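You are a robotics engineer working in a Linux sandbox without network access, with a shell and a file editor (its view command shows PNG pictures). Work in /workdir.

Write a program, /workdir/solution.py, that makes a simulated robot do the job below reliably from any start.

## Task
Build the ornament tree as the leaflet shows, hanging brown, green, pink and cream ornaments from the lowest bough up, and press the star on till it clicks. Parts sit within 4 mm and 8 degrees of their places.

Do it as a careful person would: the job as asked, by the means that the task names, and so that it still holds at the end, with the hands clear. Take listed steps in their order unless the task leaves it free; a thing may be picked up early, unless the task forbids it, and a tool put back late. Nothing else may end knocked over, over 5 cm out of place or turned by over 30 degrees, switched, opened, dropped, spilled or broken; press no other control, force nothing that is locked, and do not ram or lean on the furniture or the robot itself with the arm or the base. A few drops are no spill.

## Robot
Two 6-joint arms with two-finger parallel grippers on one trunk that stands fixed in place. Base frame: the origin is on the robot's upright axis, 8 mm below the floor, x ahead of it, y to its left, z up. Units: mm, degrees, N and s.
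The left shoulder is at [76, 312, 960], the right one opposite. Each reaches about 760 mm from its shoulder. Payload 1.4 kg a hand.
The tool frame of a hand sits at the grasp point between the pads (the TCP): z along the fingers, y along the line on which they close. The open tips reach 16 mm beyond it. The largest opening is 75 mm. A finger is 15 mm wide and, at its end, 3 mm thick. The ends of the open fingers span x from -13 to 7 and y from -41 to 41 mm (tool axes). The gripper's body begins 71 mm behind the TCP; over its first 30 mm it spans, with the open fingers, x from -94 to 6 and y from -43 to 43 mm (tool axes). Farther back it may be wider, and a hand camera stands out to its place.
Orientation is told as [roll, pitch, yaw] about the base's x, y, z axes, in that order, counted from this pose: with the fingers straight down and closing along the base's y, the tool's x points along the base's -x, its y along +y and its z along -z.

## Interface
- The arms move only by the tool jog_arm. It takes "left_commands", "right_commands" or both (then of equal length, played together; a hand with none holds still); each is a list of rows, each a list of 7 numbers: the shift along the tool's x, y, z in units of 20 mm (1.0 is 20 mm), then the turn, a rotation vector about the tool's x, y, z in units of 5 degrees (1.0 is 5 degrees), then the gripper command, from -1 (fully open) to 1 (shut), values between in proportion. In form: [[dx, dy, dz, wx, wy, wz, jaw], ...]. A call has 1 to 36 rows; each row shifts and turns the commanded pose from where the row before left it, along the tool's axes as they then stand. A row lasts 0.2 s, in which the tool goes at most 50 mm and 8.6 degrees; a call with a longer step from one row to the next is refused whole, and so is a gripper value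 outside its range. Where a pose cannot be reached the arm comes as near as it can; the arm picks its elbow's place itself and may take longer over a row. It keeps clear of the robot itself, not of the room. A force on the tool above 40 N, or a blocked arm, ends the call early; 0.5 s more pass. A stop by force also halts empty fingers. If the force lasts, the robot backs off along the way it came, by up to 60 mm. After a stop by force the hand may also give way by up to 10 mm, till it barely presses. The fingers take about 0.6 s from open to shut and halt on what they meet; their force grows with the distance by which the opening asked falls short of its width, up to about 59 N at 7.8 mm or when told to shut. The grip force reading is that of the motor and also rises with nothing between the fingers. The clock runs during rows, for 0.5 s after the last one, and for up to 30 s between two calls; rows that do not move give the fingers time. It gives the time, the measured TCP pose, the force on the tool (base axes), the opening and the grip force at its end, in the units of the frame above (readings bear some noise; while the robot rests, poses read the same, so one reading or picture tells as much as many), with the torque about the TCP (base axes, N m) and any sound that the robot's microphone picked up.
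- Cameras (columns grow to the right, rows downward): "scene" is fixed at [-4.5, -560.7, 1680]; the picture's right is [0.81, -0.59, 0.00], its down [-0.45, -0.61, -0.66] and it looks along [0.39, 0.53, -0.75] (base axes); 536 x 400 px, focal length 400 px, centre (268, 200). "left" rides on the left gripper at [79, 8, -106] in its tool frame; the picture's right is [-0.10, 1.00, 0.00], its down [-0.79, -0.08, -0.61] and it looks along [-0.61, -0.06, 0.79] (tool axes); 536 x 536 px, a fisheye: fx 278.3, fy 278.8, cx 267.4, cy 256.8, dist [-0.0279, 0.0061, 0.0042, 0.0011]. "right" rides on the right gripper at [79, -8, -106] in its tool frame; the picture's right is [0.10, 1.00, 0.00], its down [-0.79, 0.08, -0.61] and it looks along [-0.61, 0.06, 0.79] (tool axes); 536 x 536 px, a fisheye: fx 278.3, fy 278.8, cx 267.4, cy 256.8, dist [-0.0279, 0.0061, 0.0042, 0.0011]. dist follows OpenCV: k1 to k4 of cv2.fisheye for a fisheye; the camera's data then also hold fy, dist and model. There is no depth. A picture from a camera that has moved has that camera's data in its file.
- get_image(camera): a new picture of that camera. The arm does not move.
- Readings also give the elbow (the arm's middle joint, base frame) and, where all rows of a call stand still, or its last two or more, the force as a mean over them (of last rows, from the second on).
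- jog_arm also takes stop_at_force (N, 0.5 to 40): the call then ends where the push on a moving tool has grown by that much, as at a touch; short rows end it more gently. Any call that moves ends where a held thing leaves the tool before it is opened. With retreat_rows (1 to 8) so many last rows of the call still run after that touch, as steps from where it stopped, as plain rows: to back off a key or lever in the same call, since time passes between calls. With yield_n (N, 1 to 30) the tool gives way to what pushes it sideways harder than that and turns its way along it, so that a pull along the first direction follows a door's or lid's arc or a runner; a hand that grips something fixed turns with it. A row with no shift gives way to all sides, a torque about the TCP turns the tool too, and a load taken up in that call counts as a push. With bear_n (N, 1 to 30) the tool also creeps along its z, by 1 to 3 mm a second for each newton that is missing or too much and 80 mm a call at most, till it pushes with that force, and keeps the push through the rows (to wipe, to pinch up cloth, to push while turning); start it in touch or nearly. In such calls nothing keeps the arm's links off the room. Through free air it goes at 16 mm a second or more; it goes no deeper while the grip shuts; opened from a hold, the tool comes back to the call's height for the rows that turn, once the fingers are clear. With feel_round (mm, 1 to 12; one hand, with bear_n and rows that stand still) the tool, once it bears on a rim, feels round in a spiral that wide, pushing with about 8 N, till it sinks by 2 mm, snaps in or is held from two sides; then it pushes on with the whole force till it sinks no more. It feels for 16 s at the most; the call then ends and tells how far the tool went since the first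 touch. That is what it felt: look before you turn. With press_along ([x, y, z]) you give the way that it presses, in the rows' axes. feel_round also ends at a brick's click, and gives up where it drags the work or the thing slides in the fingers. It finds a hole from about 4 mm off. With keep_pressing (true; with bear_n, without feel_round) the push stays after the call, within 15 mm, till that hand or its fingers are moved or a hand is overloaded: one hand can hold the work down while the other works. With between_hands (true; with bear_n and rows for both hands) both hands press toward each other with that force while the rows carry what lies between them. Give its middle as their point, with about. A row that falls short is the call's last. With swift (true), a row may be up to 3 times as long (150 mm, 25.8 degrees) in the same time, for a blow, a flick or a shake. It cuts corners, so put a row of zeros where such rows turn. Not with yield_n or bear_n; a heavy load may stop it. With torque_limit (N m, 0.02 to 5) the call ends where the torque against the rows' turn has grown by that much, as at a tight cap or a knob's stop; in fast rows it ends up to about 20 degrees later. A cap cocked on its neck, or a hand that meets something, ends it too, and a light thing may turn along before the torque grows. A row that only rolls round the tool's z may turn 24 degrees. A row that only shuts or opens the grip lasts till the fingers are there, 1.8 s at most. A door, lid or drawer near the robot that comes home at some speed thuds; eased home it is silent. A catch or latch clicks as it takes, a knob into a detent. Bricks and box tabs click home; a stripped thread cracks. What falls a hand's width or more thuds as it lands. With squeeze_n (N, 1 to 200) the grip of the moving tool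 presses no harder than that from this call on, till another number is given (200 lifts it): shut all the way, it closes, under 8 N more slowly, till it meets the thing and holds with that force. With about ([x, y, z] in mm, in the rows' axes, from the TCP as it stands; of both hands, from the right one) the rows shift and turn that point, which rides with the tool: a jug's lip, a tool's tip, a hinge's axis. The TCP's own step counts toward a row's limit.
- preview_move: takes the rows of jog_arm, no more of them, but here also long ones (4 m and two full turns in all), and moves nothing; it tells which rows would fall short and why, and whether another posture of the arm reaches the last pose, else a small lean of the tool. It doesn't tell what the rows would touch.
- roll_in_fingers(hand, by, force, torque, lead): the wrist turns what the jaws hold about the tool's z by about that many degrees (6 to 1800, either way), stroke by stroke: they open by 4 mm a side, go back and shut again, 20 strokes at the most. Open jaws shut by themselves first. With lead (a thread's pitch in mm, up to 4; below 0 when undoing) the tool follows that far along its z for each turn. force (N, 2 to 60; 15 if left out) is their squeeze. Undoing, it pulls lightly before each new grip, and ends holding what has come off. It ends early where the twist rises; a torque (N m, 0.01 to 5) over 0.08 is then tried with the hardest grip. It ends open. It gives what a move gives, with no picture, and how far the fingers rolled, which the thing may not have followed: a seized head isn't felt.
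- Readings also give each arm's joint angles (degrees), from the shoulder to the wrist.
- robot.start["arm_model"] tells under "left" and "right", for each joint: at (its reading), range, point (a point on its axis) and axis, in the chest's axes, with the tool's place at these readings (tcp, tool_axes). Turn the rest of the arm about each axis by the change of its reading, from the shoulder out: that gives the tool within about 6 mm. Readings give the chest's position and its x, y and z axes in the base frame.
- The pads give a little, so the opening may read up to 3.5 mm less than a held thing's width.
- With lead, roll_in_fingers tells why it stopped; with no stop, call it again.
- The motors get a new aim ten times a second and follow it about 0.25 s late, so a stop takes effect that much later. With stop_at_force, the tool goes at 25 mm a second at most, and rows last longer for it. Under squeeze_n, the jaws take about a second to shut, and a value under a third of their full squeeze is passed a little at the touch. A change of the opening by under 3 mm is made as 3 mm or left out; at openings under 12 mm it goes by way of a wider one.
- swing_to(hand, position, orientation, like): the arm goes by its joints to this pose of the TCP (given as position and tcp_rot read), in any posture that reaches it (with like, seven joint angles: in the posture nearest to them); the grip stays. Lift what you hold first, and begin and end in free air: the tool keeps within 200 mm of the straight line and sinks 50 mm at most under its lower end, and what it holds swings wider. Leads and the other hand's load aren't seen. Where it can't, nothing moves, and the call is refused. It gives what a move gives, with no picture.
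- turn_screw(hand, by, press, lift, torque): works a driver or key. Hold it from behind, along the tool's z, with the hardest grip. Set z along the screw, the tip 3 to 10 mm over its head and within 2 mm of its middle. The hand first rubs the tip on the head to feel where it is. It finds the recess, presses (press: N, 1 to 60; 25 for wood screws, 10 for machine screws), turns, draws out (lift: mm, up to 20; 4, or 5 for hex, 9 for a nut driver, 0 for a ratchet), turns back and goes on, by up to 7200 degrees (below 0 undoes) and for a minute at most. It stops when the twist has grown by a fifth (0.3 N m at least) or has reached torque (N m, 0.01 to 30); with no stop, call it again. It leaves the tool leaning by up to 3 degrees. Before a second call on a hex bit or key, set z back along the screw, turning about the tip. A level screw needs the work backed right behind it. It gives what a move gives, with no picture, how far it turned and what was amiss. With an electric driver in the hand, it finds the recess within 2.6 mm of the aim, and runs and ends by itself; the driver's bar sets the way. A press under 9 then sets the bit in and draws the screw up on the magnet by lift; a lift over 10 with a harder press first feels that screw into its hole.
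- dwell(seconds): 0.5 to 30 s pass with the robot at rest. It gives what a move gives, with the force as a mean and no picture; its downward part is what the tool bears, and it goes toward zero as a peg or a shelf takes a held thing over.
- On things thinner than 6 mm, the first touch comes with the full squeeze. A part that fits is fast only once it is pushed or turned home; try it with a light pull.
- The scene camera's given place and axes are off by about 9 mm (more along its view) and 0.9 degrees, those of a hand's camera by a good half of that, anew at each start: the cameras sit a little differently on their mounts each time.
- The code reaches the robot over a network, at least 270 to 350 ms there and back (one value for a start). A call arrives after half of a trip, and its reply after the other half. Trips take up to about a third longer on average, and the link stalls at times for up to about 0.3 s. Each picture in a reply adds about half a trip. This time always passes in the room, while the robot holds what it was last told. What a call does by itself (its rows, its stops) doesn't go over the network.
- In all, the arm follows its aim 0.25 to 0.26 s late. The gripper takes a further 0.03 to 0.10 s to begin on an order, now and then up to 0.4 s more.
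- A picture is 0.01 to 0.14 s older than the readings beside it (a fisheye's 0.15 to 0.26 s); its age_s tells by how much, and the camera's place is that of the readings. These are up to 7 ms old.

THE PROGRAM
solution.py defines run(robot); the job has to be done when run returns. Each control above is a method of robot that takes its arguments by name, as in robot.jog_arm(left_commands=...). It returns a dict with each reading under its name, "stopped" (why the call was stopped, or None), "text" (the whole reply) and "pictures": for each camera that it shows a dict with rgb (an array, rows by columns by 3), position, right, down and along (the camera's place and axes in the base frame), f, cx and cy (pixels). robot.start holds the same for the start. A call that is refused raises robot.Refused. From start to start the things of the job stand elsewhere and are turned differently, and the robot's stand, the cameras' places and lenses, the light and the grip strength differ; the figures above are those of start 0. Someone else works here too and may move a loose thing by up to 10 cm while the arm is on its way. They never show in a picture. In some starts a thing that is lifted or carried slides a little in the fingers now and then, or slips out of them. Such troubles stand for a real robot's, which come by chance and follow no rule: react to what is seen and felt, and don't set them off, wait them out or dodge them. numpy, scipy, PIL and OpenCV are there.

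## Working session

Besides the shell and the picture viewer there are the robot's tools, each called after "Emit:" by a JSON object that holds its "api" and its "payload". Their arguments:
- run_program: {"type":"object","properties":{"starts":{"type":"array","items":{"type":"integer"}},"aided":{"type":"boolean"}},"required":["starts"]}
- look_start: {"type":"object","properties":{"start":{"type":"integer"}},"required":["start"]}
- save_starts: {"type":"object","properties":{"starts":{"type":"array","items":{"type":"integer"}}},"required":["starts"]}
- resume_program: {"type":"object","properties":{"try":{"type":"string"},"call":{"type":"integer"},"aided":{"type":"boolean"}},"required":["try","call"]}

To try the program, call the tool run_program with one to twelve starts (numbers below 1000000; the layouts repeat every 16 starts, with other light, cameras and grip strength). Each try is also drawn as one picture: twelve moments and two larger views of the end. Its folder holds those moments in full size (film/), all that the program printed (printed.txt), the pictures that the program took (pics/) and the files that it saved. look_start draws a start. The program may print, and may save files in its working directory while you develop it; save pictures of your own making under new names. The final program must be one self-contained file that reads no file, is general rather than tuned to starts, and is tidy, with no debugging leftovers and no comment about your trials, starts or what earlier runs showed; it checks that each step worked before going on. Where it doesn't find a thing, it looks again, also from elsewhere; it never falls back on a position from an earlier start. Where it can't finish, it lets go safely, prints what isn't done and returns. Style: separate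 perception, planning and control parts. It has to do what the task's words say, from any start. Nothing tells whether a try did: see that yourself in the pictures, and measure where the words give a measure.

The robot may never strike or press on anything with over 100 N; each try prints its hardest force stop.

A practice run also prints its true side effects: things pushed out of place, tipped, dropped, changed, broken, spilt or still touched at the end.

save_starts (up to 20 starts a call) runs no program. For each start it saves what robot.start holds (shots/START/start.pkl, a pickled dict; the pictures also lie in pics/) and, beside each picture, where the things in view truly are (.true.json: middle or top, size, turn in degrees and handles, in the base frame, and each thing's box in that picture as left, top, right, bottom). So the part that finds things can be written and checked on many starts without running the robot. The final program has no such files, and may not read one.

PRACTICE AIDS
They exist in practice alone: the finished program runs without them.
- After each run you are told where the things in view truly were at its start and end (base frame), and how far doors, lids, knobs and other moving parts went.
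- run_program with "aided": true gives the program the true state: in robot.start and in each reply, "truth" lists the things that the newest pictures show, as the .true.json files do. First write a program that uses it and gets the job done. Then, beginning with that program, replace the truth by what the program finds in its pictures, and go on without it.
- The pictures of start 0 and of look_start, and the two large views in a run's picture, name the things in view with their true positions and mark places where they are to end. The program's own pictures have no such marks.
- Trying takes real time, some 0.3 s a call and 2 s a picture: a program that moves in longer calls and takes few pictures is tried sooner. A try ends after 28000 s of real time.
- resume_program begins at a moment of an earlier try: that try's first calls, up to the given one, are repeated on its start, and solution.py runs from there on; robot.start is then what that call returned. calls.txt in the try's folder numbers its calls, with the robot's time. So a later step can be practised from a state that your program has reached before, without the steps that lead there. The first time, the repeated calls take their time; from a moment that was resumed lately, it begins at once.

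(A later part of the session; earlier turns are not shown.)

Emit:
{"api": "run_program", "payload": {"starts": [61,66,32,33,36,38,39,42,46,76]}}

```text
start 61: the program ran to its end; ended at 2176 s after 785 calls; force stops 0; side effects: none; picture: runs/027_start61/film.png
truly, at the start (base frame, mm): ornament tree stand middle [400.0, 168.0, 875.0], turned 136.0 degrees; turned trunk middle [423.0, 3.0, 797.0], turned 74.0 degrees; longest fir bough middle [489.0, 530.0, 780.0], turned -79.0 degrees; little brown paper ball middle [335.0, -207.0, 803.0], turned -114.0 degrees; little brown paper ball middle [338.0, -329.0, 765.0], turned 143.0 degrees; trunk bead middle [420.0, -214.0, 782.0], turned -94.0 degrees; long fir bough middle [427.0, 518.0, 780.0], turned -79.0 degrees; little green paper ball middle [419.0, -322.0, 765.0], turned 177.0 degrees; little green paper ball middle [335.0, 6.0, 803.0], turned 3.0 degrees; trunk bead middle [485.0, -219.0, 782.0], turned -94.0 degrees; short fir bough middle [365.0, 506.0, 780.0], turned -79.0 degrees; little pink paper drop middle [505.0, -45.0, 803.0], turned -94.0 degrees; little pink paper drop middle [499.0, -125.0, 803.0], turned -94.0 degrees; trunk bead middle [549.0, -224.0, 782.0], turned -94.0 degrees; shortest fir bough middle [293.0, 548.0, 780.0], turned -79.0 degrees; little cream paper drop middle [578.0, -51.0, 803.0], turned -94.0 degrees
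truly, at the end (base frame, mm): ornament tree stand middle [400.0, 170.0, 875.0], turned 133.0 degrees; turned trunk middle [400.0, 170.0, 801.0], turned 43.0 degrees; longest fir bough middle [400.0, 170.0, 841.0], turned 134.0 degrees; little brown paper ball middle [323.0, 249.0, 804.0], turned 134.0 degrees; little brown paper ball middle [476.0, 91.0, 804.0], turned -46.0 degrees; trunk bead middle [400.0, 170.0, 863.0], turned -48.0 degrees; long fir bough middle [400.0, 169.0, 888.0], turned 43.0 degrees; little green paper ball middle [468.0, 232.0, 851.0], turned 40.0 degrees; little green paper ball middle [334.0, 106.0, 851.0], turned 44.0 degrees; trunk bead middle [400.0, 170.0, 910.0], turned -47.0 degrees; short fir bough middle [400.0, 170.0, 935.0], turned 133.0 degrees; little pink paper drop middle [350.0, 221.0, 898.0], turned -46.0 degrees; little pink paper drop middle [450.0, 118.0, 898.0], turned -46.0 degrees; trunk bead middle [400.0, 169.0, 957.0], turned -47.0 degrees; shortest fir bough middle [400.0, 170.0, 982.0], turned -137.0 degrees; little cream paper drop middle [360.0, 134.0, 945.0], turned -142.0 degrees

start 66: the program ran to its end; ended at 2211 s after 793 calls; force stops 0; side effects: none; picture: runs/027_start66/film.png
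truly, at the start (base frame, mm): ornament tree stand middle [466.0, 286.0, 866.0], turned 3.0 degrees; turned trunk middle [317.0, -88.0, 788.0], turned -60.0 degrees; longest fir bough middle [475.0, 590.0, 771.0], turned -86.0 degrees; little brown paper ball middle [321.0, 57.0, 794.0], turned -84.0 degrees; little brown paper ball middle [329.0, -22.0, 794.0], turned -84.0 degrees; trunk bead middle [414.0, -109.0, 773.0], turned -84.0 degrees; long fir bough middle [412.0, 586.0, 771.0], turned -86.0 degrees; little green paper ball middle [368.0, -231.0, 756.0], turned -135.0 degrees; little green paper ball middle [399.0, -58.0, 794.0], turned -168.0 degrees; trunk bead middle [479.0, -103.0, 773.0], turned -84.0 degrees; short fir bough middle [349.0, 581.0, 771.0], turned -86.0 degrees; little pink paper drop middle [468.0, 72.0, 794.0], turned -84.0 degrees; little pink paper drop middle [476.0, -7.0, 794.0], turned -84.0 degrees; trunk bead middle [544.0, -96.0, 773.0], turned -84.0 degrees; shortest fir bough middle [282.0, 632.0, 771.0], turned -86.0 degrees; little cream paper drop middle [542.0, 80.0, 794.0], turned -84.0 degrees
truly, at the end (base frame, mm): ornament tree stand middle [469.0, 286.0, 866.0], turned 8.0 degrees; turned trunk middle [469.0, 285.0, 792.0], turned 98.0 degrees; longest fir bough middle [469.0, 286.0, 832.0], turned 101.0 degrees; little brown paper ball middle [448.0, 393.0, 795.0], turned -78.0 degrees; little brown paper ball middle [490.0, 178.0, 795.0], turned -79.0 degrees; trunk bead middle [469.0, 286.0, 948.0], turned -80.0 degrees; long fir bough middle [469.0, 286.0, 879.0], turned 9.0 degrees; little green paper ball middle [560.0, 301.0, 842.0], turned 10.0 degrees; little green paper ball middle [378.0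, 272.0, 842.0], turned -172.0 degrees; trunk bead middle [469.0, 286.0, 854.0], turned 10.0 degrees; short fir bough middle [469.0, 286.0, 926.0], turned 100.0 degrees; little pink paper drop middle [458.0, 357.0, 889.0], turned -81.0 degrees; little pink paper drop middle [480.0, 215.0, 889.0], turned 99.0 degrees; trunk bead middle [469.0, 286.0, 901.0], turned -82.0 degrees; shortest fir bough middle [469.0, 286.0, 973.0], turned -170.0 degrees; little cream paper drop middle [416.0, 276.0, 936.0], turned 15.0 degrees

start 32: the program ran to its end; ended at 2547 s after 847 calls; force stops 0; side effects: none; picture: runs/027_start32/film.png
truly, at the start (base frame, mm): ornament tree stand middle [405.0, 221.0, 868.0], turned -66.0 degrees; turned trunk middle [399.0, -121.0, 790.0], turned 27.0 degrees; longest fir bough middle [478.0, 545.0, 773.0], turned -82.0 degrees; little brown paper ball middle [272.0, 59.0, 757.0], turned 88.0 degrees; little brown paper ball middle [353.0, -33.0, 796.0], turned 11.0 degrees; trunk bead middle [485.0, -151.0, 775.0], turned -78.0 degrees; long fir bough middle [416.0, 535.0, 773.0], turned -82.0 degrees; little green paper ball middle [647.0, -240.0, 757.0], turned -161.0 degrees; little green paper ball middle [323.0, -208.0, 751.0], turned 110.0 degrees; trunk bead middle [548.0, -137.0, 775.0], turned -78.0 degrees; short fir bough middle [354.0, 526.0, 773.0], turned -82.0 degrees; little pink paper drop middle [519.0, 35.0, 796.0], turned -78.0 degrees; little pink paper drop middle [535.0, -43.0, 796.0], turned -78.0 degrees; trunk bead middle [612.0, -124.0, 775.0], turned -78.0 degrees; shortest fir bough middle [283.0, 571.0, 773.0], turned -82.0 degrees; little cream paper drop middle [591.0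, 51.0, 796.0], turned -78.0 degrees
truly, at the end (base frame, mm): ornament tree stand middle [490.0, 189.0, 868.0], turned -68.0 degrees; turned trunk middle [490.0, 189.0, 794.0], turned 18.0 degrees; longest fir bough middle [490.0, 189.0, 834.0], turned 22.0 degrees; little brown paper ball middle [387.0, 149.0, 797.0], turned -159.0 degrees; little brown paper ball middle [592.0, 229.0, 797.0], turned 24.0 degrees; trunk bead middle [485.0, -151.0, 775.0], turned -78.0 degrees; long fir bough middle [490.0, 189.0, 881.0], turned 112.0 degrees; little green paper ball middle [523.0, 104.0, 844.0], turned -72.0 degrees; little green paper ball middle [454.0, 274.0, 844.0], turned -61.0 degrees; trunk bead middle [490.0, 189.0, 856.0], turned 22.0 degrees; short fir bough middle [490.0, 189.0, 928.0], turned -158.0 degrees; little pink paper drop middle [423.0, 161.0, 888.0], turned -158.0 degrees; little pink paper drop middle [660.0, 99.0, 771.0], turned 28.0 degrees; trunk bead middle [490.0, 189.0, 903.0], turned -67.0 degrees; shortest fir bough middle [283.0, 571.0, 773.0], turned -82.0 degrees; little cream paper drop middle [591.0, 51.0, 796.0], turned -78.0 degrees

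start 33: the program ran to its end; ended at 2285 s after 815 calls; force stops 1, the hardest at 48 N; side effects: none; picture: runs/027_start33/film.png
truly, at the start (base frame, mm): ornament tree stand middle [566.0, -35.0, 872.0], turned 162.0 degrees; turned trunk middle [492.0, -495.0, 760.0], turned 160.0 degrees; longest fir bough middle [658.0, 286.0, 777.0], turned -106.0 degrees; little brown paper ball middle [389.0, -462.0, 761.0], turned 173.0 degrees; little brown paper ball middle [370.0, -263.0, 800.0], turned 91.0 degrees; trunk bead middle [394.0, -341.0, 779.0], turned -108.0 degrees; long fir bough middle [597.0, 304.0, 777.0], turned -106.0 degrees; little green paper ball middle [446.0, -174.0, 800.0], turned -108.0 degrees; little green paper ball middle [319.0, -438.0, 762.0], turned 17.0 degrees; trunk bead middle [455.0, -361.0, 779.0], turned -108.0 degrees; short fir bough middle [537.0, 321.0, 777.0], turned -106.0 degrees; little pink paper drop middle [517.0, -197.0, 800.0], turned -108.0 degrees; little pink paper drop middle [492.0, -273.0, 800.0], turned -108.0 degrees; trunk bead middle [517.0, -381.0, 779.0], turned -108.0 degrees; shortest fir bough middle [492.0, 392.0, 777.0], turned -106.0 degrees; little cream paper drop middle [587.0, -220.0, 800.0], turned -108.0 degrees
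truly, at the end (base frame, mm): ornament tree stand middle [562.0, -28.0, 872.0], turned 160.0 degrees; turned trunk middle [562.0, -28.0, 798.0], turned 72.0 degrees; longest fir bough middle [562.0, -28.0, 838.0], turned 160.0 degrees; little brown paper ball middle [666.0, -65.0, 801.0], turned -17.0 degrees; little brown paper ball middle [459.0, 10.0, 801.0], turned 159.0 degrees; trunk bead middle [562.0, -29.0, 954.0], turned -110.0 degrees; long fir bough middle [562.0, -28.0, 885.0], turned -110.0 degrees; little green paper ball middle [532.0, -115.0, 848.0], turned -109.0 degrees; little green paper ball middle [594.0, 58.0, 848.0], turned 70.0 degrees; trunk bead middle [562.0, -29.0, 860.0], turned -109.0 degrees; short fir bough middle [562.0, -28.0, 932.0], turned -20.0 degrees; little pink paper drop middle [494.0, -5.0, 895.0], turned 166.0 degrees; little pink paper drop middle [630.0, -52.0, 895.0], turned -20.0 degrees; trunk bead middle [562.0, -29.0, 907.0], turned -110.0 degrees; shortest fir bough middle [562.0, -28.0, 979.0], turned 70.0 degrees; little cream paper drop middle [544.0, -79.0, 942.0], turned -110.0 degrees

start 36: the program ran to its end; ended at 2344 s after 845 calls; force stops 0; side effects: none; picture: runs/027_start36/film.png
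truly, at the start (base frame, mm): ornament tree stand middle [373.0, 350.0, 875.0], turned 177.0 degrees; turned trunk middle [347.0, -126.0, 797.0], turned -90.0 degrees; longest fir bough middle [395.0, 662.0, 779.0], turned -73.0 degrees; little brown paper ball middle [356.0, 152.0, 764.0], turned 37.0 degrees; little brown paper ball middle [351.0, -69.0, 802.0], turned 90.0 degrees; trunk bead middle [412.0, -126.0, 782.0], turned -90.0 degrees; long fir bough middle [335.0, 643.0, 779.0], turned -73.0 degrees; little green paper ball middle [357.0, -247.0, 764.0], turned -8.0 degrees; little green paper ball middle [410.0, -31.0, 802.0], turned -90.0 degrees; trunk bead middle [477.0, -126.0, 782.0], turned -90.0 degrees; short fir bough middle [275.0, 625.0, 779.0], turned -73.0 degrees; little pink paper drop middle [484.0, 49.0, 802.0], turned -90.0 degrees; little pink paper drop middle [484.0, -31.0, 802.0], turned -90.0 degrees; trunk bead middle [542.0, -126.0, 782.0], turned -90.0 degrees; shortest fir bough middle [199.0, 658.0, 779.0], turned -73.0 degrees; little cream paper drop middle [558.0, 49.0, 802.0], turned -90.0 degrees
truly, at the end (base frame, mm): ornament tree stand middle [376.0, 352.0, 875.0], turned 179.0 degrees; turned trunk middle [376.0, 352.0, 801.0], turned -2.0 degrees; longest fir bough middle [376.0, 352.0, 840.0], turned 88.0 degrees; little brown paper ball middle [372.0, 242.0, 803.0], turned -92.0 degrees; little brown paper ball middle [378.0, 462.0, 803.0], turned -91.0 degrees; trunk bead middle [376.0, 352.0, 862.0], turned -3.0 degrees; long fir bough middle [376.0, 352.0, 887.0], turned 178.0 degrees; little green paper ball middle [284.0, 353.0, 850.0], turned -1.0 degrees; little green paper ball middle [468.0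, 350.0, 850.0], turned 179.0 degrees; trunk bead middle [376.0, 352.0, 909.0], turned -2.0 degrees; short fir bough middle [376.0, 352.0, 934.0], turned -91.0 degrees; little pink paper drop middle [375.0, 280.0, 897.0], turned 89.0 degrees; little pink paper drop middle [379.0, 424.0, 897.0], turned -92.0 degrees; trunk bead middle [376.0, 352.0, 956.0], turned -2.0 degrees; shortest fir bough middle [376.0, 352.0, 981.0], turned -180.0 degrees; little cream paper drop middle [322.0, 352.0, 944.0], turned 7.0 degrees

start 38: the program ran to its end; ended at 2200 s after 791 calls; force stops 0; side effects: none; picture: runs/027_start38/film.png
truly, at the start (base frame, mm): ornament tree stand middle [327.0, 204.0, 861.0], turned 113.0 degrees; turned trunk middle [331.0, -173.0, 783.0], turned -92.0 degrees; longest fir bough middle [399.0, 476.0, 766.0], turned -93.0 degrees; little brown paper ball middle [252.0, 49.0, 750.0], turned 19.0 degrees; little brown paper ball middle [257.0, -230.0, 789.0], turned -36.0 degrees; trunk bead middle [338.0, -225.0, 768.0], turned -77.0 degrees; long fir bough middle [336.0, 479.0, 766.0], turned -93.0 degrees; little green paper ball middle [298.0, -55.0, 789.0], turned -77.0 degrees; little green paper ball middle [481.0, -311.0, 751.0], turned -140.0 degrees; trunk bead middle [401.0, -211.0, 768.0], turned -77.0 degrees; short fir bough middle [273.0, 483.0, 766.0], turned -93.0 degrees; little pink paper drop middle [370.0, -39.0, 789.0], turned -77.0 degrees; little pink paper drop middle [387.0, -117.0, 789.0], turned -77.0 degrees; trunk bead middle [465.0, -197.0, 768.0], turned -77.0 degrees; shortest fir bough middle [214.0, 542.0, 766.0], turned -93.0 degrees; little cream paper drop middle [442.0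, -22.0, 789.0], turned -77.0 degrees
truly, at the end (base frame, mm): ornament tree stand middle [330.0, 199.0, 861.0], turned 111.0 degrees; turned trunk middle [330.0, 199.0, 787.0], turned -69.0 degrees; longest fir bough middle [330.0, 199.0, 827.0], turned -69.0 degrees; little brown paper ball middle [371.0, 97.0, 790.0], turned -68.0 degrees; little brown paper ball middle [291.0, 302.0, 790.0], turned -73.0 degrees; trunk bead middle [330.0, 199.0, 943.0], turned -69.0 degrees; long fir bough middle [330.0, 199.0, 873.0], turned -159.0 degrees; little green paper ball middle [244.0, 167.0, 836.0], turned 16.0 degrees; little green paper ball middle [415.0, 233.0, 836.0], turned 22.0 degrees; trunk bead middle [330.0, 199.0, 849.0], turned -70.0 degrees; short fir bough middle [330.0, 199.0, 920.0], turned -69.0 degrees; little pink paper drop middle [303.0, 266.0, 883.0], turned -67.0 degrees; little pink paper drop middle [355.0, 132.0, 883.0], turned -69.0 degrees; trunk bead middle [329.0, 199.0, 896.0], turned -69.0 degrees; shortest fir bough middle [330.0, 199.0, 967.0], turned -159.0 degrees; little cream paper drop middle [279.0, 181.0, 930.0], turned 20.0 degrees

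start 39: the program ran to its end; ended at 2283 s after 830 calls; force stops 0; side effects: none; picture: runs/027_start39/film.png
truly, at the start (base frame, mm): ornament tree stand middle [522.0, 140.0, 865.0], turned 168.0 degrees; turned trunk middle [335.0, -225.0, 787.0], turned 108.0 degrees; longest fir bough middle [551.0, 508.0, 770.0], turned -85.0 degrees; little brown paper ball middle [352.0, 76.0, 754.0], turned -3.0 degrees; little brown paper ball middle [340.0, -161.0, 793.0], turned 99.0 degrees; trunk bead middle [431.0, -215.0, 772.0], turned -94.0 degrees; long fir bough middle [488.0, 503.0, 770.0], turned -85.0 degrees; little green paper ball middle [441.0, -41.0, 793.0], turned -94.0 degrees; little green paper ball middle [436.0, -120.0, 793.0], turned -94.0 degrees; trunk bead middle [496.0, -220.0, 772.0], turned -94.0 degrees; short fir bough middle [426.0, 497.0, 770.0], turned -85.0 degrees; little pink paper drop middle [515.0, -46.0, 793.0], turned -94.0 degrees; little pink paper drop middle [509.0, -126.0, 793.0], turned -94.0 degrees; trunk bead middle [560.0, -225.0, 772.0], turned -94.0 degrees; shortest fir bough middle [358.0, 547.0, 770.0], turned -85.0 degrees; little cream paper drop middle [589.0, -51.0, 793.0], turned -94.0 degrees
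truly, at the end (base frame, mm): ornament tree stand middle [524.0, 136.0, 865.0], turned 165.0 degrees; turned trunk middle [524.0, 136.0, 791.0], turned 74.0 degrees; longest fir bough middle [524.0, 136.0, 831.0], turned 75.0 degrees; little brown paper ball middle [553.0, 242.0, 794.0], turned 74.0 degrees; little brown paper ball middle [497.0, 29.0, 794.0], turned 76.0 degrees; trunk bead middle [524.0, 136.0, 947.0], turned -105.0 degrees; long fir bough middle [524.0, 136.0, 878.0], turned 165.0 degrees; little green paper ball middle [436.0, 161.0, 841.0], turned -16.0 degrees; little green paper ball middle [613.0, 113.0, 841.0], turned 166.0 degrees; trunk bead middle [524.0, 136.0, 853.0], turned -105.0 degrees; short fir bough middle [524.0, 136.0, 925.0], turned 75.0 degrees; little pink paper drop middle [507.0, 66.0, 888.0], turned -105.0 degrees; little pink paper drop middle [544.0, 205.0, 888.0], turned -105.0 degrees; trunk bead middle [524.0, 136.0, 900.0], turned -105.0 degrees; shortest fir bough middle [524.0, 136.0, 972.0], turned 165.0 degrees; little cream paper drop middle [473.0, 151.0, 935.0], turned 163.0 degrees

start 42: the program ran to its end; ended at 3095 s after 1080 calls; force stops 0; side effects: none; picture: runs/027_start42/film.png
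truly, at the start (base frame, mm): ornament tree stand middle [476.0, 200.0, 871.0], turned -149.0 degrees; turned trunk middle [355.0, -174.0, 793.0], turned -125.0 degrees; longest fir bough middle [546.0, 535.0, 776.0], turned -96.0 degrees; little brown paper ball middle [374.0, -30.0, 799.0], turned -88.0 degrees; little brown paper ball middle [376.0, -110.0, 799.0], turned -88.0 degrees; trunk bead middle [455.0, -202.0, 778.0], turned -88.0 degrees; long fir bough middle [484.0, 541.0, 776.0], turned -96.0 degrees; little green paper ball middle [388.0, 83.0, 761.0], turned -35.0 degrees; little green paper ball middle [450.0, -107.0, 799.0], turned -88.0 degrees; trunk bead middle [520.0, -201.0, 778.0], turned -88.0 degrees; short fir bough middle [421.0, 547.0, 776.0], turned -96.0 degrees; little pink paper drop middle [522.0, -25.0, 799.0], turned -88.0 degrees; little pink paper drop middle [524.0, -105.0, 799.0], turned -88.0 degrees; trunk bead middle [585.0, -199.0, 778.0], turned -88.0 degrees; shortest fir bough middle [364.0, 609.0, 776.0], turned -96.0 degrees; little cream paper drop middle [596.0, -23.0, 799.0], turned -88.0 degrees
truly, at the end (base frame, mm): ornament tree stand middle [485.0, 202.0, 871.0], turned -137.0 degrees; turned trunk middle [484.0, 202.0, 797.0], turned -137.0 degrees; longest fir bough middle [484.0, 202.0, 837.0], turned -48.0 degrees; little brown paper ball middle [410.0, 282.0, 800.0], turned -47.0 degrees; little brown paper ball middle [558.0, 120.0, 800.0], turned 132.0 degrees; trunk bead middle [484.0, 202.0, 906.0], turned -48.0 degrees; long fir bough middle [485.0, 202.0, 883.0], turned 42.0 degrees; little green paper ball middle [417.0, 139.0, 846.0], turned 43.0 degrees; little green paper ball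 middle [552.0, 265.0, 846.0], turned 43.0 degrees; trunk bead middle [484.0, 202.0, 859.0], turned -139.0 degrees; short fir bough middle [485.0, 202.0, 930.0], turned 132.0 degrees; little pink paper drop middle [437.0, 256.0, 893.0], turned -48.0 degrees; little pink paper drop middle [534.0, 149.0, 893.0], turned -47.0 degrees; trunk bead middle [484.0, 202.0, 953.0], turned -48.0 degrees; shortest fir bough middle [485.0, 202.0, 977.0], turned 43.0 degrees; little cream paper drop middle [445.0, 166.0, 940.0], turned -135.0 degrees

start 46: the program ran to its end; ended at 2403 s after 865 calls; force stops 0; side effects: none; picture: runs/027_start46/film.png
truly, at the start (base frame, mm): ornament tree stand middle [372.0, 198.0, 872.0], turned 25.0 degrees; turned trunk middle [283.0, -203.0, 794.0], turned 27.0 degrees; longest fir bough middle [484.0, 484.0, 776.0], turned -81.0 degrees; little brown paper ball middle [275.0, -58.0, 799.0], turned -82.0 degrees; little brown paper ball middle [222.0, 50.0, 761.0], turned -159.0 degrees; trunk bead middle [375.0, -221.0, 779.0], turned -82.0 degrees; long fir bough middle [421.0, 475.0, 776.0], turned -81.0 degrees; little green paper ball middle [349.0, -48.0, 799.0], turned -82.0 degrees; little green paper ball middle [487.0, -315.0, 761.0], turned 45.0 degrees; trunk bead middle [439.0, -212.0, 779.0], turned -82.0 degrees; short fir bough middle [359.0, 466.0, 776.0], turned -81.0 degrees; little pink paper drop middle [422.0, -38.0, 800.0], turned -82.0 degrees; little pink paper drop middle [433.0, -117.0, 800.0], turned -82.0 degrees; trunk bead middle [503.0, -203.0, 779.0], turned -82.0 degrees; shortest fir bough middle [288.0, 511.0, 776.0], turned -81.0 degrees; little cream paper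 drop middle [495.0, -27.0, 800.0], turned -82.0 degrees
truly, at the end (base frame, mm): ornament tree stand middle [378.0, 198.0, 872.0], turned 27.0 degrees; turned trunk middle [378.0, 198.0, 798.0], turned 29.0 degrees; longest fir bough middle [378.0, 198.0, 837.0], turned 117.0 degrees; little brown paper ball middle [429.0, 101.0, 800.0], turned -62.0 degrees; little brown paper ball middle [327.0, 295.0, 800.0], turned 118.0 degrees; trunk bead middle [378.0, 198.0, 906.0], turned -63.0 degrees; long fir bough middle [378.0, 198.0, 884.0], turned 27.0 degrees; little green paper ball middle [297.0, 156.0, 847.0], turned 28.0 degrees; little green paper ball middle [460.0, 239.0, 847.0], turned 22.0 degrees; trunk bead middle [378.0, 198.0, 860.0], turned -63.0 degrees; short fir bough middle [378.0, 198.0, 931.0], turned -63.0 degrees; little pink paper drop middle [346.0, 263.0, 894.0], turned -64.0 degrees; little pink paper drop middle [410.0, 134.0, 894.0], turned -64.0 degrees; trunk bead middle [378.0, 198.0, 953.0], turned -62.0 degrees; shortest fir bough middle [378.0, 198.0, 978.0], turned -153.0 degrees; little cream paper drop middle [330.0, 174.0, 941.0], turned 27.0 degrees

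start 76: the program ran to its end; ended at 672 s after 236 calls; force stops 0; side effects: none; picture: runs/027_start76/film.png
truly, at the start (base frame, mm): ornament tree stand middle [562.0, 130.0, 865.0], turned -110.0 degrees; turned trunk middle [449.0, -336.0, 753.0], turned 1.0 degrees; longest fir bough middle [637.0, 520.0, 770.0], turned -80.0 degrees; little brown paper ball middle [368.0, -56.0, 793.0], turned -89.0 degrees; little brown paper ball middle [369.0, -136.0, 793.0], turned -89.0 degrees; trunk bead middle [446.0, -230.0, 772.0], turned -89.0 degrees; long fir bough middle [574.0, 509.0, 770.0], turned -80.0 degrees; little green paper ball middle [374.0, -271.0, 793.0], turned 130.0 degrees; little green paper ball middle [443.0, -135.0, 793.0], turned -89.0 degrees; trunk bead middle [511.0, -229.0, 772.0], turned -89.0 degrees; short fir bough middle [512.0, 498.0, 770.0], turned -80.0 degrees; little pink paper drop middle [516.0, -54.0, 793.0], turned -89.0 degrees; little pink paper drop middle [517.0, -134.0, 793.0], turned -89.0 degrees; trunk bead middle [576.0, -229.0, 772.0], turned -89.0 degrees; shortest fir bough middle [441.0, 542.0, 770.0], turned -80.0 degrees; little cream paper drop middle [590.0, -53.0, 793.0], turned -89.0 degrees
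truly, at the end (base frame, mm): ornament tree stand middle [562.0, 130.0, 865.0], turned -110.0 degrees; turned trunk middle [562.0, 130.0, 791.0], turned 160.0 degrees; longest fir bough middle [697.0, 530.0, 744.0], turned -78.0 degrees; little brown paper ball middle [368.0, -56.0, 793.0], turned -89.0 degrees; little brown paper ball middle [369.0, -136.0, 793.0], turned -89.0 degrees; trunk bead middle [446.0, -230.0, 772.0], turned -89.0 degrees; long fir bough middle [575.0, 509.0, 770.0], turned -80.0 degrees; little green paper ball middle [374.0, -271.0, 793.0], turned 130.0 degrees; little green paper ball middle [443.0, -135.0, 793.0], turned -89.0 degrees; trunk bead middle [511.0, -229.0, 772.0], turned -89.0 degrees; short fir bough middle [512.0, 498.0, 770.0], turned -80.0 degrees; little pink paper drop middle [516.0, -54.0, 793.0], turned -89.0 degrees; little pink paper drop middle [517.0, -134.0, 793.0], turned -89.0 degrees; trunk bead middle [576.0, -229.0, 772.0], turned -89.0 degrees; shortest fir bough middle [441.0, 542.0, 770.0], turned -80.0 degrees; little cream paper drop middle [590.0, -53.0, 793.0], turned -89.0 degrees
```

```bash
cd /workdir; for s in 61 66 32 33 36 38 39 42 46 76; do echo "--- $s"; grep -n -E "^(Trying|Giving|Not done|The tree|The hands|NOWAY|!!|SHOVE|PECK)" runs/027_start$s/log.txt | cut -c1-220 | head -50; done
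```

```text
--- 61
328:!!694 r n36  [230.7   7.4 985.9] lead [0. 0. 0. 0. 0. 0.] F [ 0. -0. -2.] w 54.4 right hand out of reach, approached as far as the arm can: row 16 (row 16: the arm would meet the other arm; short by 6.0 mm and 5.0 de
1118:Trying again: the star did not go onto the post.
1142:!!2105 l n3  [393.2 178.4 997.9] lead [ -5.6   1.  -30.   -1.4   9.5   0.2] F [ 3. -3.  6.] w 18.8 heard: snap
1203:The tree is complete.
--- 66
898:Trying again: the shortest bough did not go onto the post.
1113:Trying again: the star did not go onto the post.
1140:!!2134 r n3  [ 466.5  277.3 1013.6] lead [ -5.   -3.5 -45.2  -7.2   7.2   1.9] F [-4. -4. 10.] w 9.0 heard: snap
1200:The tree is complete.
--- 32
74:Trying again: the place of the trunk is not to be seen.
87:NOWAY -1 [[72.5, 23.9, 132.8, -46.1, 106.7, -84.3], [41.5, 52.4, 34.9, 49.6, 35.3, -65.9]] [17. 23.]
91:NOWAY -1 [[29.0, 49.9, 38.2, 61.6, 15.5, -110.2], [70.0, 23.0, 133.1, -53.9, 131.4, 78.1]] [27. 18.]
143:!!427 l n35 {'squeeze_n': 5, 'stop_at_force': 12} [487.6 192.2 862. ] lead [0. 0. 0. 0. 0. 0.] F [ 1.  1. -3.] w 32.3 stopped in row 27 (left hand): the force on the tool changed by as much as was asked; the commande
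152:Trying again: the place of the trunk is not to be seen.
366:Trying again: a pose is out of reach.
763:Trying again: found no grasp in which to place the green ball.
775:NOWAY -1 [[11.4, -0.3, 164.4, -68.6, 86.4, 15.0], [62.3, 34.4, 128.9, -79.8, 138.9, 84.2]] [20. 36.]
776:NOWAY -1 [[11.4, -0.3, 164.4, -68.6, 86.4, 15.0], [69.2, 36.7, 114.9, -34.1, 123.6, -75.0]] [20. 19.]
777:Trying again: found no free way for the arm.
1073:!!2256 l n32  [ 620.3  160.7 1065.6] lead [0. 0. 0. 0. 0. 0.] F [ 1. -1.  1.] w 17.4 heard: thud stopped in row 12 (left hand): the held thing left the tool; the commanded pose is now the measured one
1074:Trying again: the pink drop slipped out of the left hand.
1109:Trying again: found no way to take the pink drop from where it lay.
1116:SHOVE -inf [-39.95 -39.91   0.  ]
1117:SHOVE -inf [-34.79 -48.85   0.  ]
1118:Trying again: found no way to take the pink drop from where it lay.
1126:SHOVE -inf [-49.14  43.36   0.  ]
1127:SHOVE -inf [-71.75 -71.26   0.  ]
1128:Trying again: found no way to take the pink drop from where it lay.
1137:SHOVE -inf [  59.97 -106.83    0.  ]
1138:SHOVE -inf [ 48.01 -73.12   0.  ]
1139:Trying again: found no way to take the pink drop from where it lay.
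1147:SHOVE -inf [48.7  34.45  0.  ]
1148:SHOVE -inf [-78.11 -18.44   0.  ]
1149:Trying again: found no way to take the pink drop from where it lay.
1157:SHOVE -inf [-12.42 -33.03   0.  ]
1158:SHOVE -inf [ 28.61 -17.91   0.  ]
1159:Trying again: found no way to take the pink drop from where it lay.
1165:SHOVE -inf [ -2.68 -62.36   0.  ]
1166:SHOVE -inf [-35.4   66.25   0.  ]
1167:Trying again: found no way to take the pink drop from where it lay.
1175:SHOVE -inf [67.45 63.46  0.  ]
1176:SHOVE -inf [ 17.95 -63.46   0.  ]
1177:Trying again: found no way to take the pink drop from where it lay.
1185:SHOVE -inf [74.77 -7.08  0.  ]
1186:SHOVE -inf [ 32.1  -27.37   0.  ]
1187:Trying again: found no way to take the pink drop from where it lay.
1194:SHOVE -inf [ 34.23 -36.81   0.  ]
1195:SHOVE -inf [ 41.22 -60.86   0.  ]
1196:Trying again: found no way to take the pink drop from where it lay.
1203:SHOVE -inf [-80.11  12.53   0.  ]
1204:SHOVE -inf [81.89 42.76  0.  ]
1205:Trying again: found no way to take the pink drop from where it lay.
1211:SHOVE -inf [-28.87  29.48   0.  ]
1212:SHOVE -inf [58.37 -2.84  0.  ]
1213:Giving up: found no way to take the pink drop from where it lay.
1219:Not done: pink drop, bead, shortest bough, cream drop, cream drop, star.
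--- 33
1104:!!2104 l n6  [411.7 458.6 766.8] lead [0. 0. 0. 0. 0. 0.] F [-3. -1.  5.] w 31.7 stopped in row 6 (left hand): the force on the tool passed its limit at 48 N (the readings are from after the stop); the commanded pos
1105:Trying again: the left arm was held up on its way.
1164:!!2198 r n3  [ 558.4  -29.6 1027.2] lead [ -7.7  -2.1 -26.3  -3.4   6.    2.5] F [ 0.  2. 12.] w 9.1 heard: snap
1225:The tree is complete.
--- 36
161:PECK [3. 0. 0.]
389:PECK [3. 0. 0.]
426:Trying again: the left hand missed the green ball.
877:Trying again: the shortest bough did not go onto the post.
898:PECK [3. 0. 0.]
904:Trying again: the shortest bough did not go onto the post.
926:PECK [3. 0. 0.]
932:Trying again: the shortest bough did not go onto the post.
934:Trying again: the shortest bough keeps catching.
977:PECK [3. 0. 0.]
983:Trying again: the shortest bough did not go onto the post.
1006:PECK [3. 0. 0.]
1217:!!2269 r n3  [ 373.   346.9 1021.3] lead [ -6.1  -9.4 -62.9 -10.6   6.7   0.5] F [-1. -2. 11.] w 9.1 heard: snap
1278:The tree is complete.
--- 38
1133:!!2130 r n3  [ 338.9  189.5 1021.3] lead [ -0.7  -4.1 -18.7  -3.9   1.8  -1.4] F [2. 1. 7.] w 9.2 heard: snap
1193:The tree is complete.
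--- 39
161:PECK [3. 0. 0.]
907:!!1717 l n6  [590.4 -45.  784.3] lead [-1.1  4.4 -6.6  0.   0.4  0.3] F [ 1. -2.  3.] w 54.9 the left forearm leant on something, up to 6 N
908:!!1720 l n1 {'squeeze_n': 4.0} [591.5 -49.9 786.9] lead [-2.1  9.2 -9.2  1.6  1.4  1.1] F [-8.  2.  6.] w 31.3 the left forearm leant on something, up to 9 N
909:!!1723 l n7  [591.  -51.2 802. ] lead [0. 0. 0. 0. 0. 0.] F [ 9. -3.  1.] w 10.5 stopped in row 3 (left hand): the held thing left the tool; the commanded pose is now the measured one
910:Trying again: the cream drop slipped out of the left hand.
1143:!!2210 r n3  [ 523.   130.9 1018.8] lead [ -5.6   0.4 -28.6  -3.4   6.1  -0. ] F [-6. -4.  5.] w 9.1 heard: snap
1202:The tree is complete.
--- 42
163:PECK [3. 0. 0.]
252:Trying again: the left hand missed the brown ball.
276:Trying again: the left hand missed the brown ball.
391:Trying again: found no grasp in which to place the brown ball.
414:NOWAY -1 [[69.8, 17.5, 138.0, -66.8, 142.4, 24.0], [-35.0, -28.0, 100.0, 75.0, 90.0, -20.0]] [22. 29.]
566:Trying again: the bead did not go onto the post.
867:Trying again: the right hand missed the short bough.
1105:Trying again: the bead did not go onto the post.
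1133:Trying again: the bead did not go onto the post.
1160:Trying again: the bead did not go onto the post.
1162:Trying again: the bead keeps catching.
1203:PECK [3. 0. 0.]
1279:Trying again: the shortest bough did not go onto the post.
1301:Trying again: the shortest bough did not go onto the post.
1564:!!3018 l n3  [469.8 202.4 990.8] lead [-12.8  -2.1 -41.5  -0.5  10.4  -0.4] F [ 4. -1. 10.] w 18.7 heard: snap
1625:The tree is complete.
--- 46
904:Trying again: the shortest bough did not go onto the post.
1085:Trying again: the left hand missed the star.
1102:Trying again: the left hand missed the star.
1200:!!2326 r n3  [377.9 185.9 990.6] lead [ -2.6  -3.7 -15.8  -3.2   3.5   0.4] F [2. 2. 7.] w 18.9 heard: snap
1260:The tree is complete.
--- 76
140:!!369 l n1 {'squeeze_n': 25.0} [647.4 473.  779.3] lead [0. 0. 0. 0. 0. 0.] F [-1.  0.  0.] w 0.0 stopped in row 1 (left hand): the held thing left the tool; the commanded pose is now the measured one
143:Trying again: the left hand missed the longest bough.
181:Trying again: found no way to take the longest bough from where it lay.
188:SHOVE -inf [-80.74 -22.31   0.  ]
189:SHOVE -inf [103.3   59.44   0.  ]
190:Trying again: found no way to take the longest bough from where it lay.
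196:SHOVE -inf [98.48 62.26  0.  ]
197:SHOVE -inf [ 17.84 -35.87   0.  ]
198:Trying again: found no way to take the longest bough from where it lay.
204:SHOVE -inf [-67.88 -47.35   0.  ]
205:SHOVE -inf [ 67.92 -71.43   0.  ]
206:Trying again: found no way to take the longest bough from where it lay.
212:SHOVE -inf [ 15.72 -40.55   0.  ]
213:SHOVE -inf [  5.23 -69.29   0.  ]
214:Trying again: found no way to take the longest bough from where it lay.
220:SHOVE -inf [ -3.96 -42.9    0.  ]
221:SHOVE -inf [-28.07  29.98   0.  ]
222:Trying again: found no way to take the longest bough from where it lay.
230:SHOVE -inf [56.68 67.29  0.  ]
231:SHOVE -inf [-97.23  -7.2    0.  ]
232:Trying again: found no way to take the longest bough from where it lay.
238:SHOVE -inf [-69.78  60.71   0.  ]
239:SHOVE -inf [123.52   1.04   0.  ]
240:Trying again: found no way to take the longest bough from where it lay.
246:SHOVE -inf [26.29 53.24  0.  ]
247:SHOVE -inf [-37.03  44.82   0.  ]
248:Trying again: found no way to take the longest bough from where it lay.
254:SHOVE -inf [ 11.3  -45.78   0.  ]
255:SHOVE -inf [ 48.29 -14.13   0.  ]
256:Trying again: found no way to take the longest bough from where it lay.
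262:SHOVE -inf [-122.1    -5.45    0.  ]
263:SHOVE -inf [ 33.64 -13.     0.  ]
264:Trying again: found no way to take the longest bough from where it lay.
270:SHOVE -inf [ -4.49 100.59   0.  ]
271:SHOVE -inf [-0.09 34.32  0.  ]
272:Giving up: found no way to take the longest bough from where it lay.
277:Not done: longest bough, brown ball, brown ball, bead, long bough, green ball, green ball, bead, short bough, pink drop, pink drop, bead, shortest bough, cream drop, cream drop, star.
```

```bash
cd /workdir && sed -n 122,182p runs/027_start76/log.txt | cut -c1-200; cat dm.py
```

```text
  302 l n11  [ 461.4   69.5 1072. ] lead [ 1.4 -0.1  0.9  0.4 -0.2  0. ] F [ 1. -1. -0.] w 41.3 
  305 l n7  [ 433.7  146.6 1024.6] lead [ 1.1 -0.8  0.7 -0.1 -0.4 -0.3] F [ 2. -2. -0.] w 41.3 
  308 l n11  [ 454.2  183.3 1043.9] lead [ 1.6 -0.7  0.8  0.3 -0.  -0.3] F [-0.  0. -1.] w 41.3 
  312 l n12  [467.2 273.2 963.7] lead [ 1.5 -1.2 -0.  -0.3  0.1  0.1] F [-1. -0.  0.] w 41.3 
shot 10 square_up 0.79 wood0.90 walnut0.78
   rivals [0.82 0.82 0.66 0.82] [-4.1  0.1 -0.7 -0.1 -0.1 -1.3]
===== longest bough 311.8 120 18:30:14
  348 l n24  [630.5 446.9 821.3] lead [ 1.8 -0.7 -0.2  0.2  0.2 -0.3] F [-0.  0.  1.] w 41.3 
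  351 l n11  [631.  474.  826.7] lead [ 2.  -0.4  2.   0.  -0.3  0.3] F [ 2.  0. -1.] w 41.3 
shot 11 examine 0.82 fir0.78 wire0.92 hole0.82
   rivals [0.83 0.29 0.64 0.39 0.83 0.27 0.64 0.39] [-0.1 -1.5  1.6  0.6 -3.5 -0.1]
PICK 1 -10.5 0 11.0 [23.83] [50. -5. 11.] [ 0.   -0.92 -0.39] [-0.4   0.36 -0.84]
  359 l n1  [630.1 473.9 826.8] lead [ 2.9 -0.3  1.9  0.  -0.3  0. ] F [ 2.  0. -1.] w 35.4 
   trip 3 0 top 827.0 
  364 l n23  [629.8 465.9 817.1] lead [2.3 0.3 1.1 0.1 0.1 0.3] F [-7. -2. -1.] w 35.4 
shot 12 take 0.71 fir0.68 wire0.90 hole0.61
   rivals [0.73] [-1.8  2.9  1.3 -0.2  0.3  0.5]
  367 l n6  [644.3 472.5 776.7] lead [ 3.3  0.1  0.7  0.4 -0.2  0.3] F [-5. -2.  1.] w 35.4 
!!369 l n1 {'squeeze_n': 25.0} [647.4 473.  779.3] lead [0. 0. 0. 0. 0. 0.] F [-1.  0.  0.] w 0.0 stopped in row 1 (left hand): the held thing left the tool; the commanded pose is now the measured one
  370 l n1  [647.9 473.  780.1] lead [-0.6  0.  -0.8 -0.   0.1 -0.1] F [-3. -1.  0.] w 35.1 
  372 l n6  [638.7 453.8 818.3] lead [-1.2 -1.2  0.8  0.2  0.3  0. ] F [ 5.  1. -0.] w 35.1 
Trying again: the left hand missed the longest bough.
===== longest bough 372.5 126 18:31:00
  376 l n11  [591.8 551.1 837.5] lead [-0.9  0.1 -1.4 -0.1  0.1 -0.2] F [-3. -4.  1.] w 35.1 
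  380 l n14  [589.6 568.6 806.1] lead [ 0.4  0.8  1.2  0.2 -0.2 -0.3] F [ 2.  1. -2.] w 35.1 
shot 13 examine 0.31 fir0.24 wire0.34 hole0.57
   rivals [0.04 0.02 0.04 0.01 0.28 0.28 0.22 0.36] [-46.5  -4.5  -6.3  -1.6   1.9 179. ]
  386 l n17  [ 215.3  432.8 1102.2] lead [-0.8 -0.3 -0.3 -0.1  0.3 -0.1] F [1. 0. 1.] w 35.1 
  387 l n1  [ 214.7  433.1 1102.7] lead [-0.2 -0.6 -0.8 -0.2  0.3 -0.2] F [2. 1. 1.] w 75.1 
  390 l n7  [ 293.   375.2 1062.9] lead [ 0.2 -0.1 -1.2 -0.   0.1 -0. ] F [-1.  0.  0.] w 75.1 
  393 l n11  [ 417.6  375.1 1062.2] lead [ 0.4  0.7 -0.4 -0.   0.   0.1] F [-2. -0. -2.] w 75.1 
  396 l n6  [ 454.7  295.3 1099.7] lead [-1.1  0.3 -0.8  0.2 -0.1  0.1] F [-2.  2. -2.] w 75.1 
  399 l n13  [ 393.1  308.1 1056.7] lead [-0.5  0.2  0.5  0.   0.1 -0.3] F [2. 0. 1.] w 75.1 
  402 l n8  [ 351.8  417.6 1097.5] lead [-1.3  0.1  0.5 -0.1 -0.2 -0.4] F [ 1. -2. -1.] w 75.1 
  406 l n12  [ 412.4  397.6 1077.9] lead [-0.   0.3  0.  -0.   0.  -0.2] F [2. 1. 2.] w 75.1 
  409 l n11  [ 337.7  153.9 1061.8] lead [-0.6  0.6 -0.6  0.2 -0.1 -0.2] F [-2.  1. -2.] w 75.1 
  413 l n13  [ 399.8  -19.5 1081.6] lead [-0.1 -1.3  0.2  0.1 -0.1 -0.1] F [-2.  2. -1.] w 75.1 
  418 l n16  [ 395.3  109.4 1062.8] lead [-0.5  0.3  0.3 -0.1  0.2  0.1] F [-4.  3. -4.] w 75.1 
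  423 l n20  [ 419.5   25.9 1082.3] lead [ 0.2  0.1 -0.2 -0.4  0.3  0.3] F [-2.  1. -2.] w 75.1 
  426 l n11  [ 404.6  -33.7 1095.1] lead [-0.2  0.2  0.6  0.1 -0.2 -0.1] F [-4.  3. -4.] w 75.1 
  431 l n17  [ 214.6  431.3 1101.7] lead [-0.6  0.5 -0.4 -0.1 -0.2 -0.3] F [ 0. -1.  1.] w 75.1 
  432 r n1  [ 224.8 -428.2 1104.8] lead [-1.2 -0.2 -0.6  0.2  0.  -0.3] F [ 0. -1.  0.] w 74.8 
  435 r n7  [ 299.7 -391.1 1064.4] lead [-1.2 -0.  -0.7  0.5  0.1 -0.3] F [-1. -0. -1.] w 74.8 
  438 r n11  [ 417.  -414.7 1071.2] lead [-0.9 -0.8 -1.1  0.1  0.1 -0.7] F [-3. -0. -2.] w 74.8 
  441 r n8  [ 455.5 -259.7 1083.5] lead [ 0.1 -1.3  0.3  0.2 -0.1 -0.5] F [-2. -1. -2.] w 74.8 
  445 r n13  [ 401.9 -304.5 1064.8] lead [-0.6 -1.1 -0.6  0.4  0.2  0. ] F [1. 0. 2.] w 74.8 
  448 r n8  [ 363.4 -391.5 1085.6] lead [-0.7  0.1  0.2  0.1 -0.1  0. ] F [2. 0. 1.] w 74.8 
  451 r n12  [ 429.4 -399.9 1070.5] lead [-0.3 -0.2  0.1  0.2 -0.  -0.1] F [ 0. -1.  1.] w 74.8 
  455 r n10  [ 356.5 -177.2 1057.8] lead [-0.  -0.1  1.2  0.   0.1 -0.4] F [-2. -0. -2.] w 74.8 
  458 r n12  [ 383.    43.1 1105.1] lead [ 1.8 -0.3  2.7  0.2 -0.4 -0.4] F [1. 2. 1.] w 74.8 
  463 r n19  [ 414.8 -130.3 1074.5] lead [-0.6 -0.3  0.9  0.4  0.2 -0.6] F [-2. -1. -2.] w 74.8 
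  468 r n17  [ 430.6  -33.4 1076.3] lead [ 0.9  0.4  1.7  0.4 -0.  -0.4] F [-4. -2. -3.] w 74.8 
  471 r n10  [ 437.     2.4 1079.9] lead [ 1.2 -0.6  1.   0.2  0.  -0.2] F [-5. -3. -3.] w 74.8 
  476 r n17  [ 226.3 -430.9 1105.1] lead [-1.4  0.2 -0.5  0.4  0.1 -0.3] F [0. 0. 1.] w 74.8 
  511 l n20  [672.9 464.2 818.3] lead [ 0.7 -0.3 -0.7  0.   0.1 -0.3] F [-1.  0.  1.] w 75.1 
   trip 3 0 top 818.0 
  516 l n17  [681.8 480.1 801.4] lead [ 1.  -0.3  1.4 -0.3 -0.3  0.1] F [ 4.  1. -2.] w 75.1 
shot 14 examine 0.43 fir0.30 wire0.74 hole0.81
   rivals [0.44 0.17 0.34 0.24 0.57 0.2  0.4  0.24] [  7.6   1.5 -10.2   5.6 -26.2   2.2]
Trying again: found no way to take the longest bough from where it lay.
===== longest bough 515.5 185 18:33:49
# dm.py RUN start:i,j,k start:...
import sys,glob,cv2,numpy as np
fs=[f'runs/{sys.argv[1]}_start{a.split(":")[0]}/d{int(k):03d}.png' for a in sys.argv[2:] for k in a.split(':')[1].split(',')]
t=[im[:,k:k+300] for im in map(cv2.imread,fs) for k in range(0,im.shape[1],300)][:30];n=min(6,len(t));t+=[0*t[0]]*(-len(t)%n)
cv2.imwrite('v/d.png',np.vstack([np.hstack(t[k:k+n]) for k in range(0,len(t),n)]))
```

View /workdir/runs/027_start76/film.png

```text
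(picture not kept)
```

```bash
cd /workdir && for d in runs/0[12]*_start*; do [ -f $d/log.txt ] && awk -v d=$d '/^===== .*bough/{b=$2; f=1} f&&/^PICK/{p=$0; f=2} f==2&&/squeeze/{ if ($0 ~ /25.0}/) {sub(/.* w /,"",$0); print d,b,p,"w",substr($0,1,30)}; f=0}' $d/log.txt; done | sed -E 's/ +/ /g; s/runs\///' | cut -c1-150; python3 dm.py 027 76:11,12,13,14
```

```text
024_start35 longest PICK 1 -10.8 0 11.0 [23.64] [43. -3. 8.] [0. 0.95 0.31] [ 0.03 0.31 -0.95] w 24.8 
024_start35 long PICK 1 -8.5 0 11.0 [22.55] [38. -1. 11.] [ 0. -1. -0.06] [-0.43 0.06 -0.9 ] w 24.8 
027_start33 longest PICK 1 -12.9 0 11.0 [24.19] [-36. -5. 11.] [ 0. -0.92 -0.39] [-0.42 0.35 -0.83] w 24.9 
027_start76 longest PICK 1 -10.5 0 11.0 [23.83] [50. -5. 11.] [ 0. -0.92 -0.39] [-0.4 0.36 -0.84] w 0.0 stopped in row 1 (left han
```

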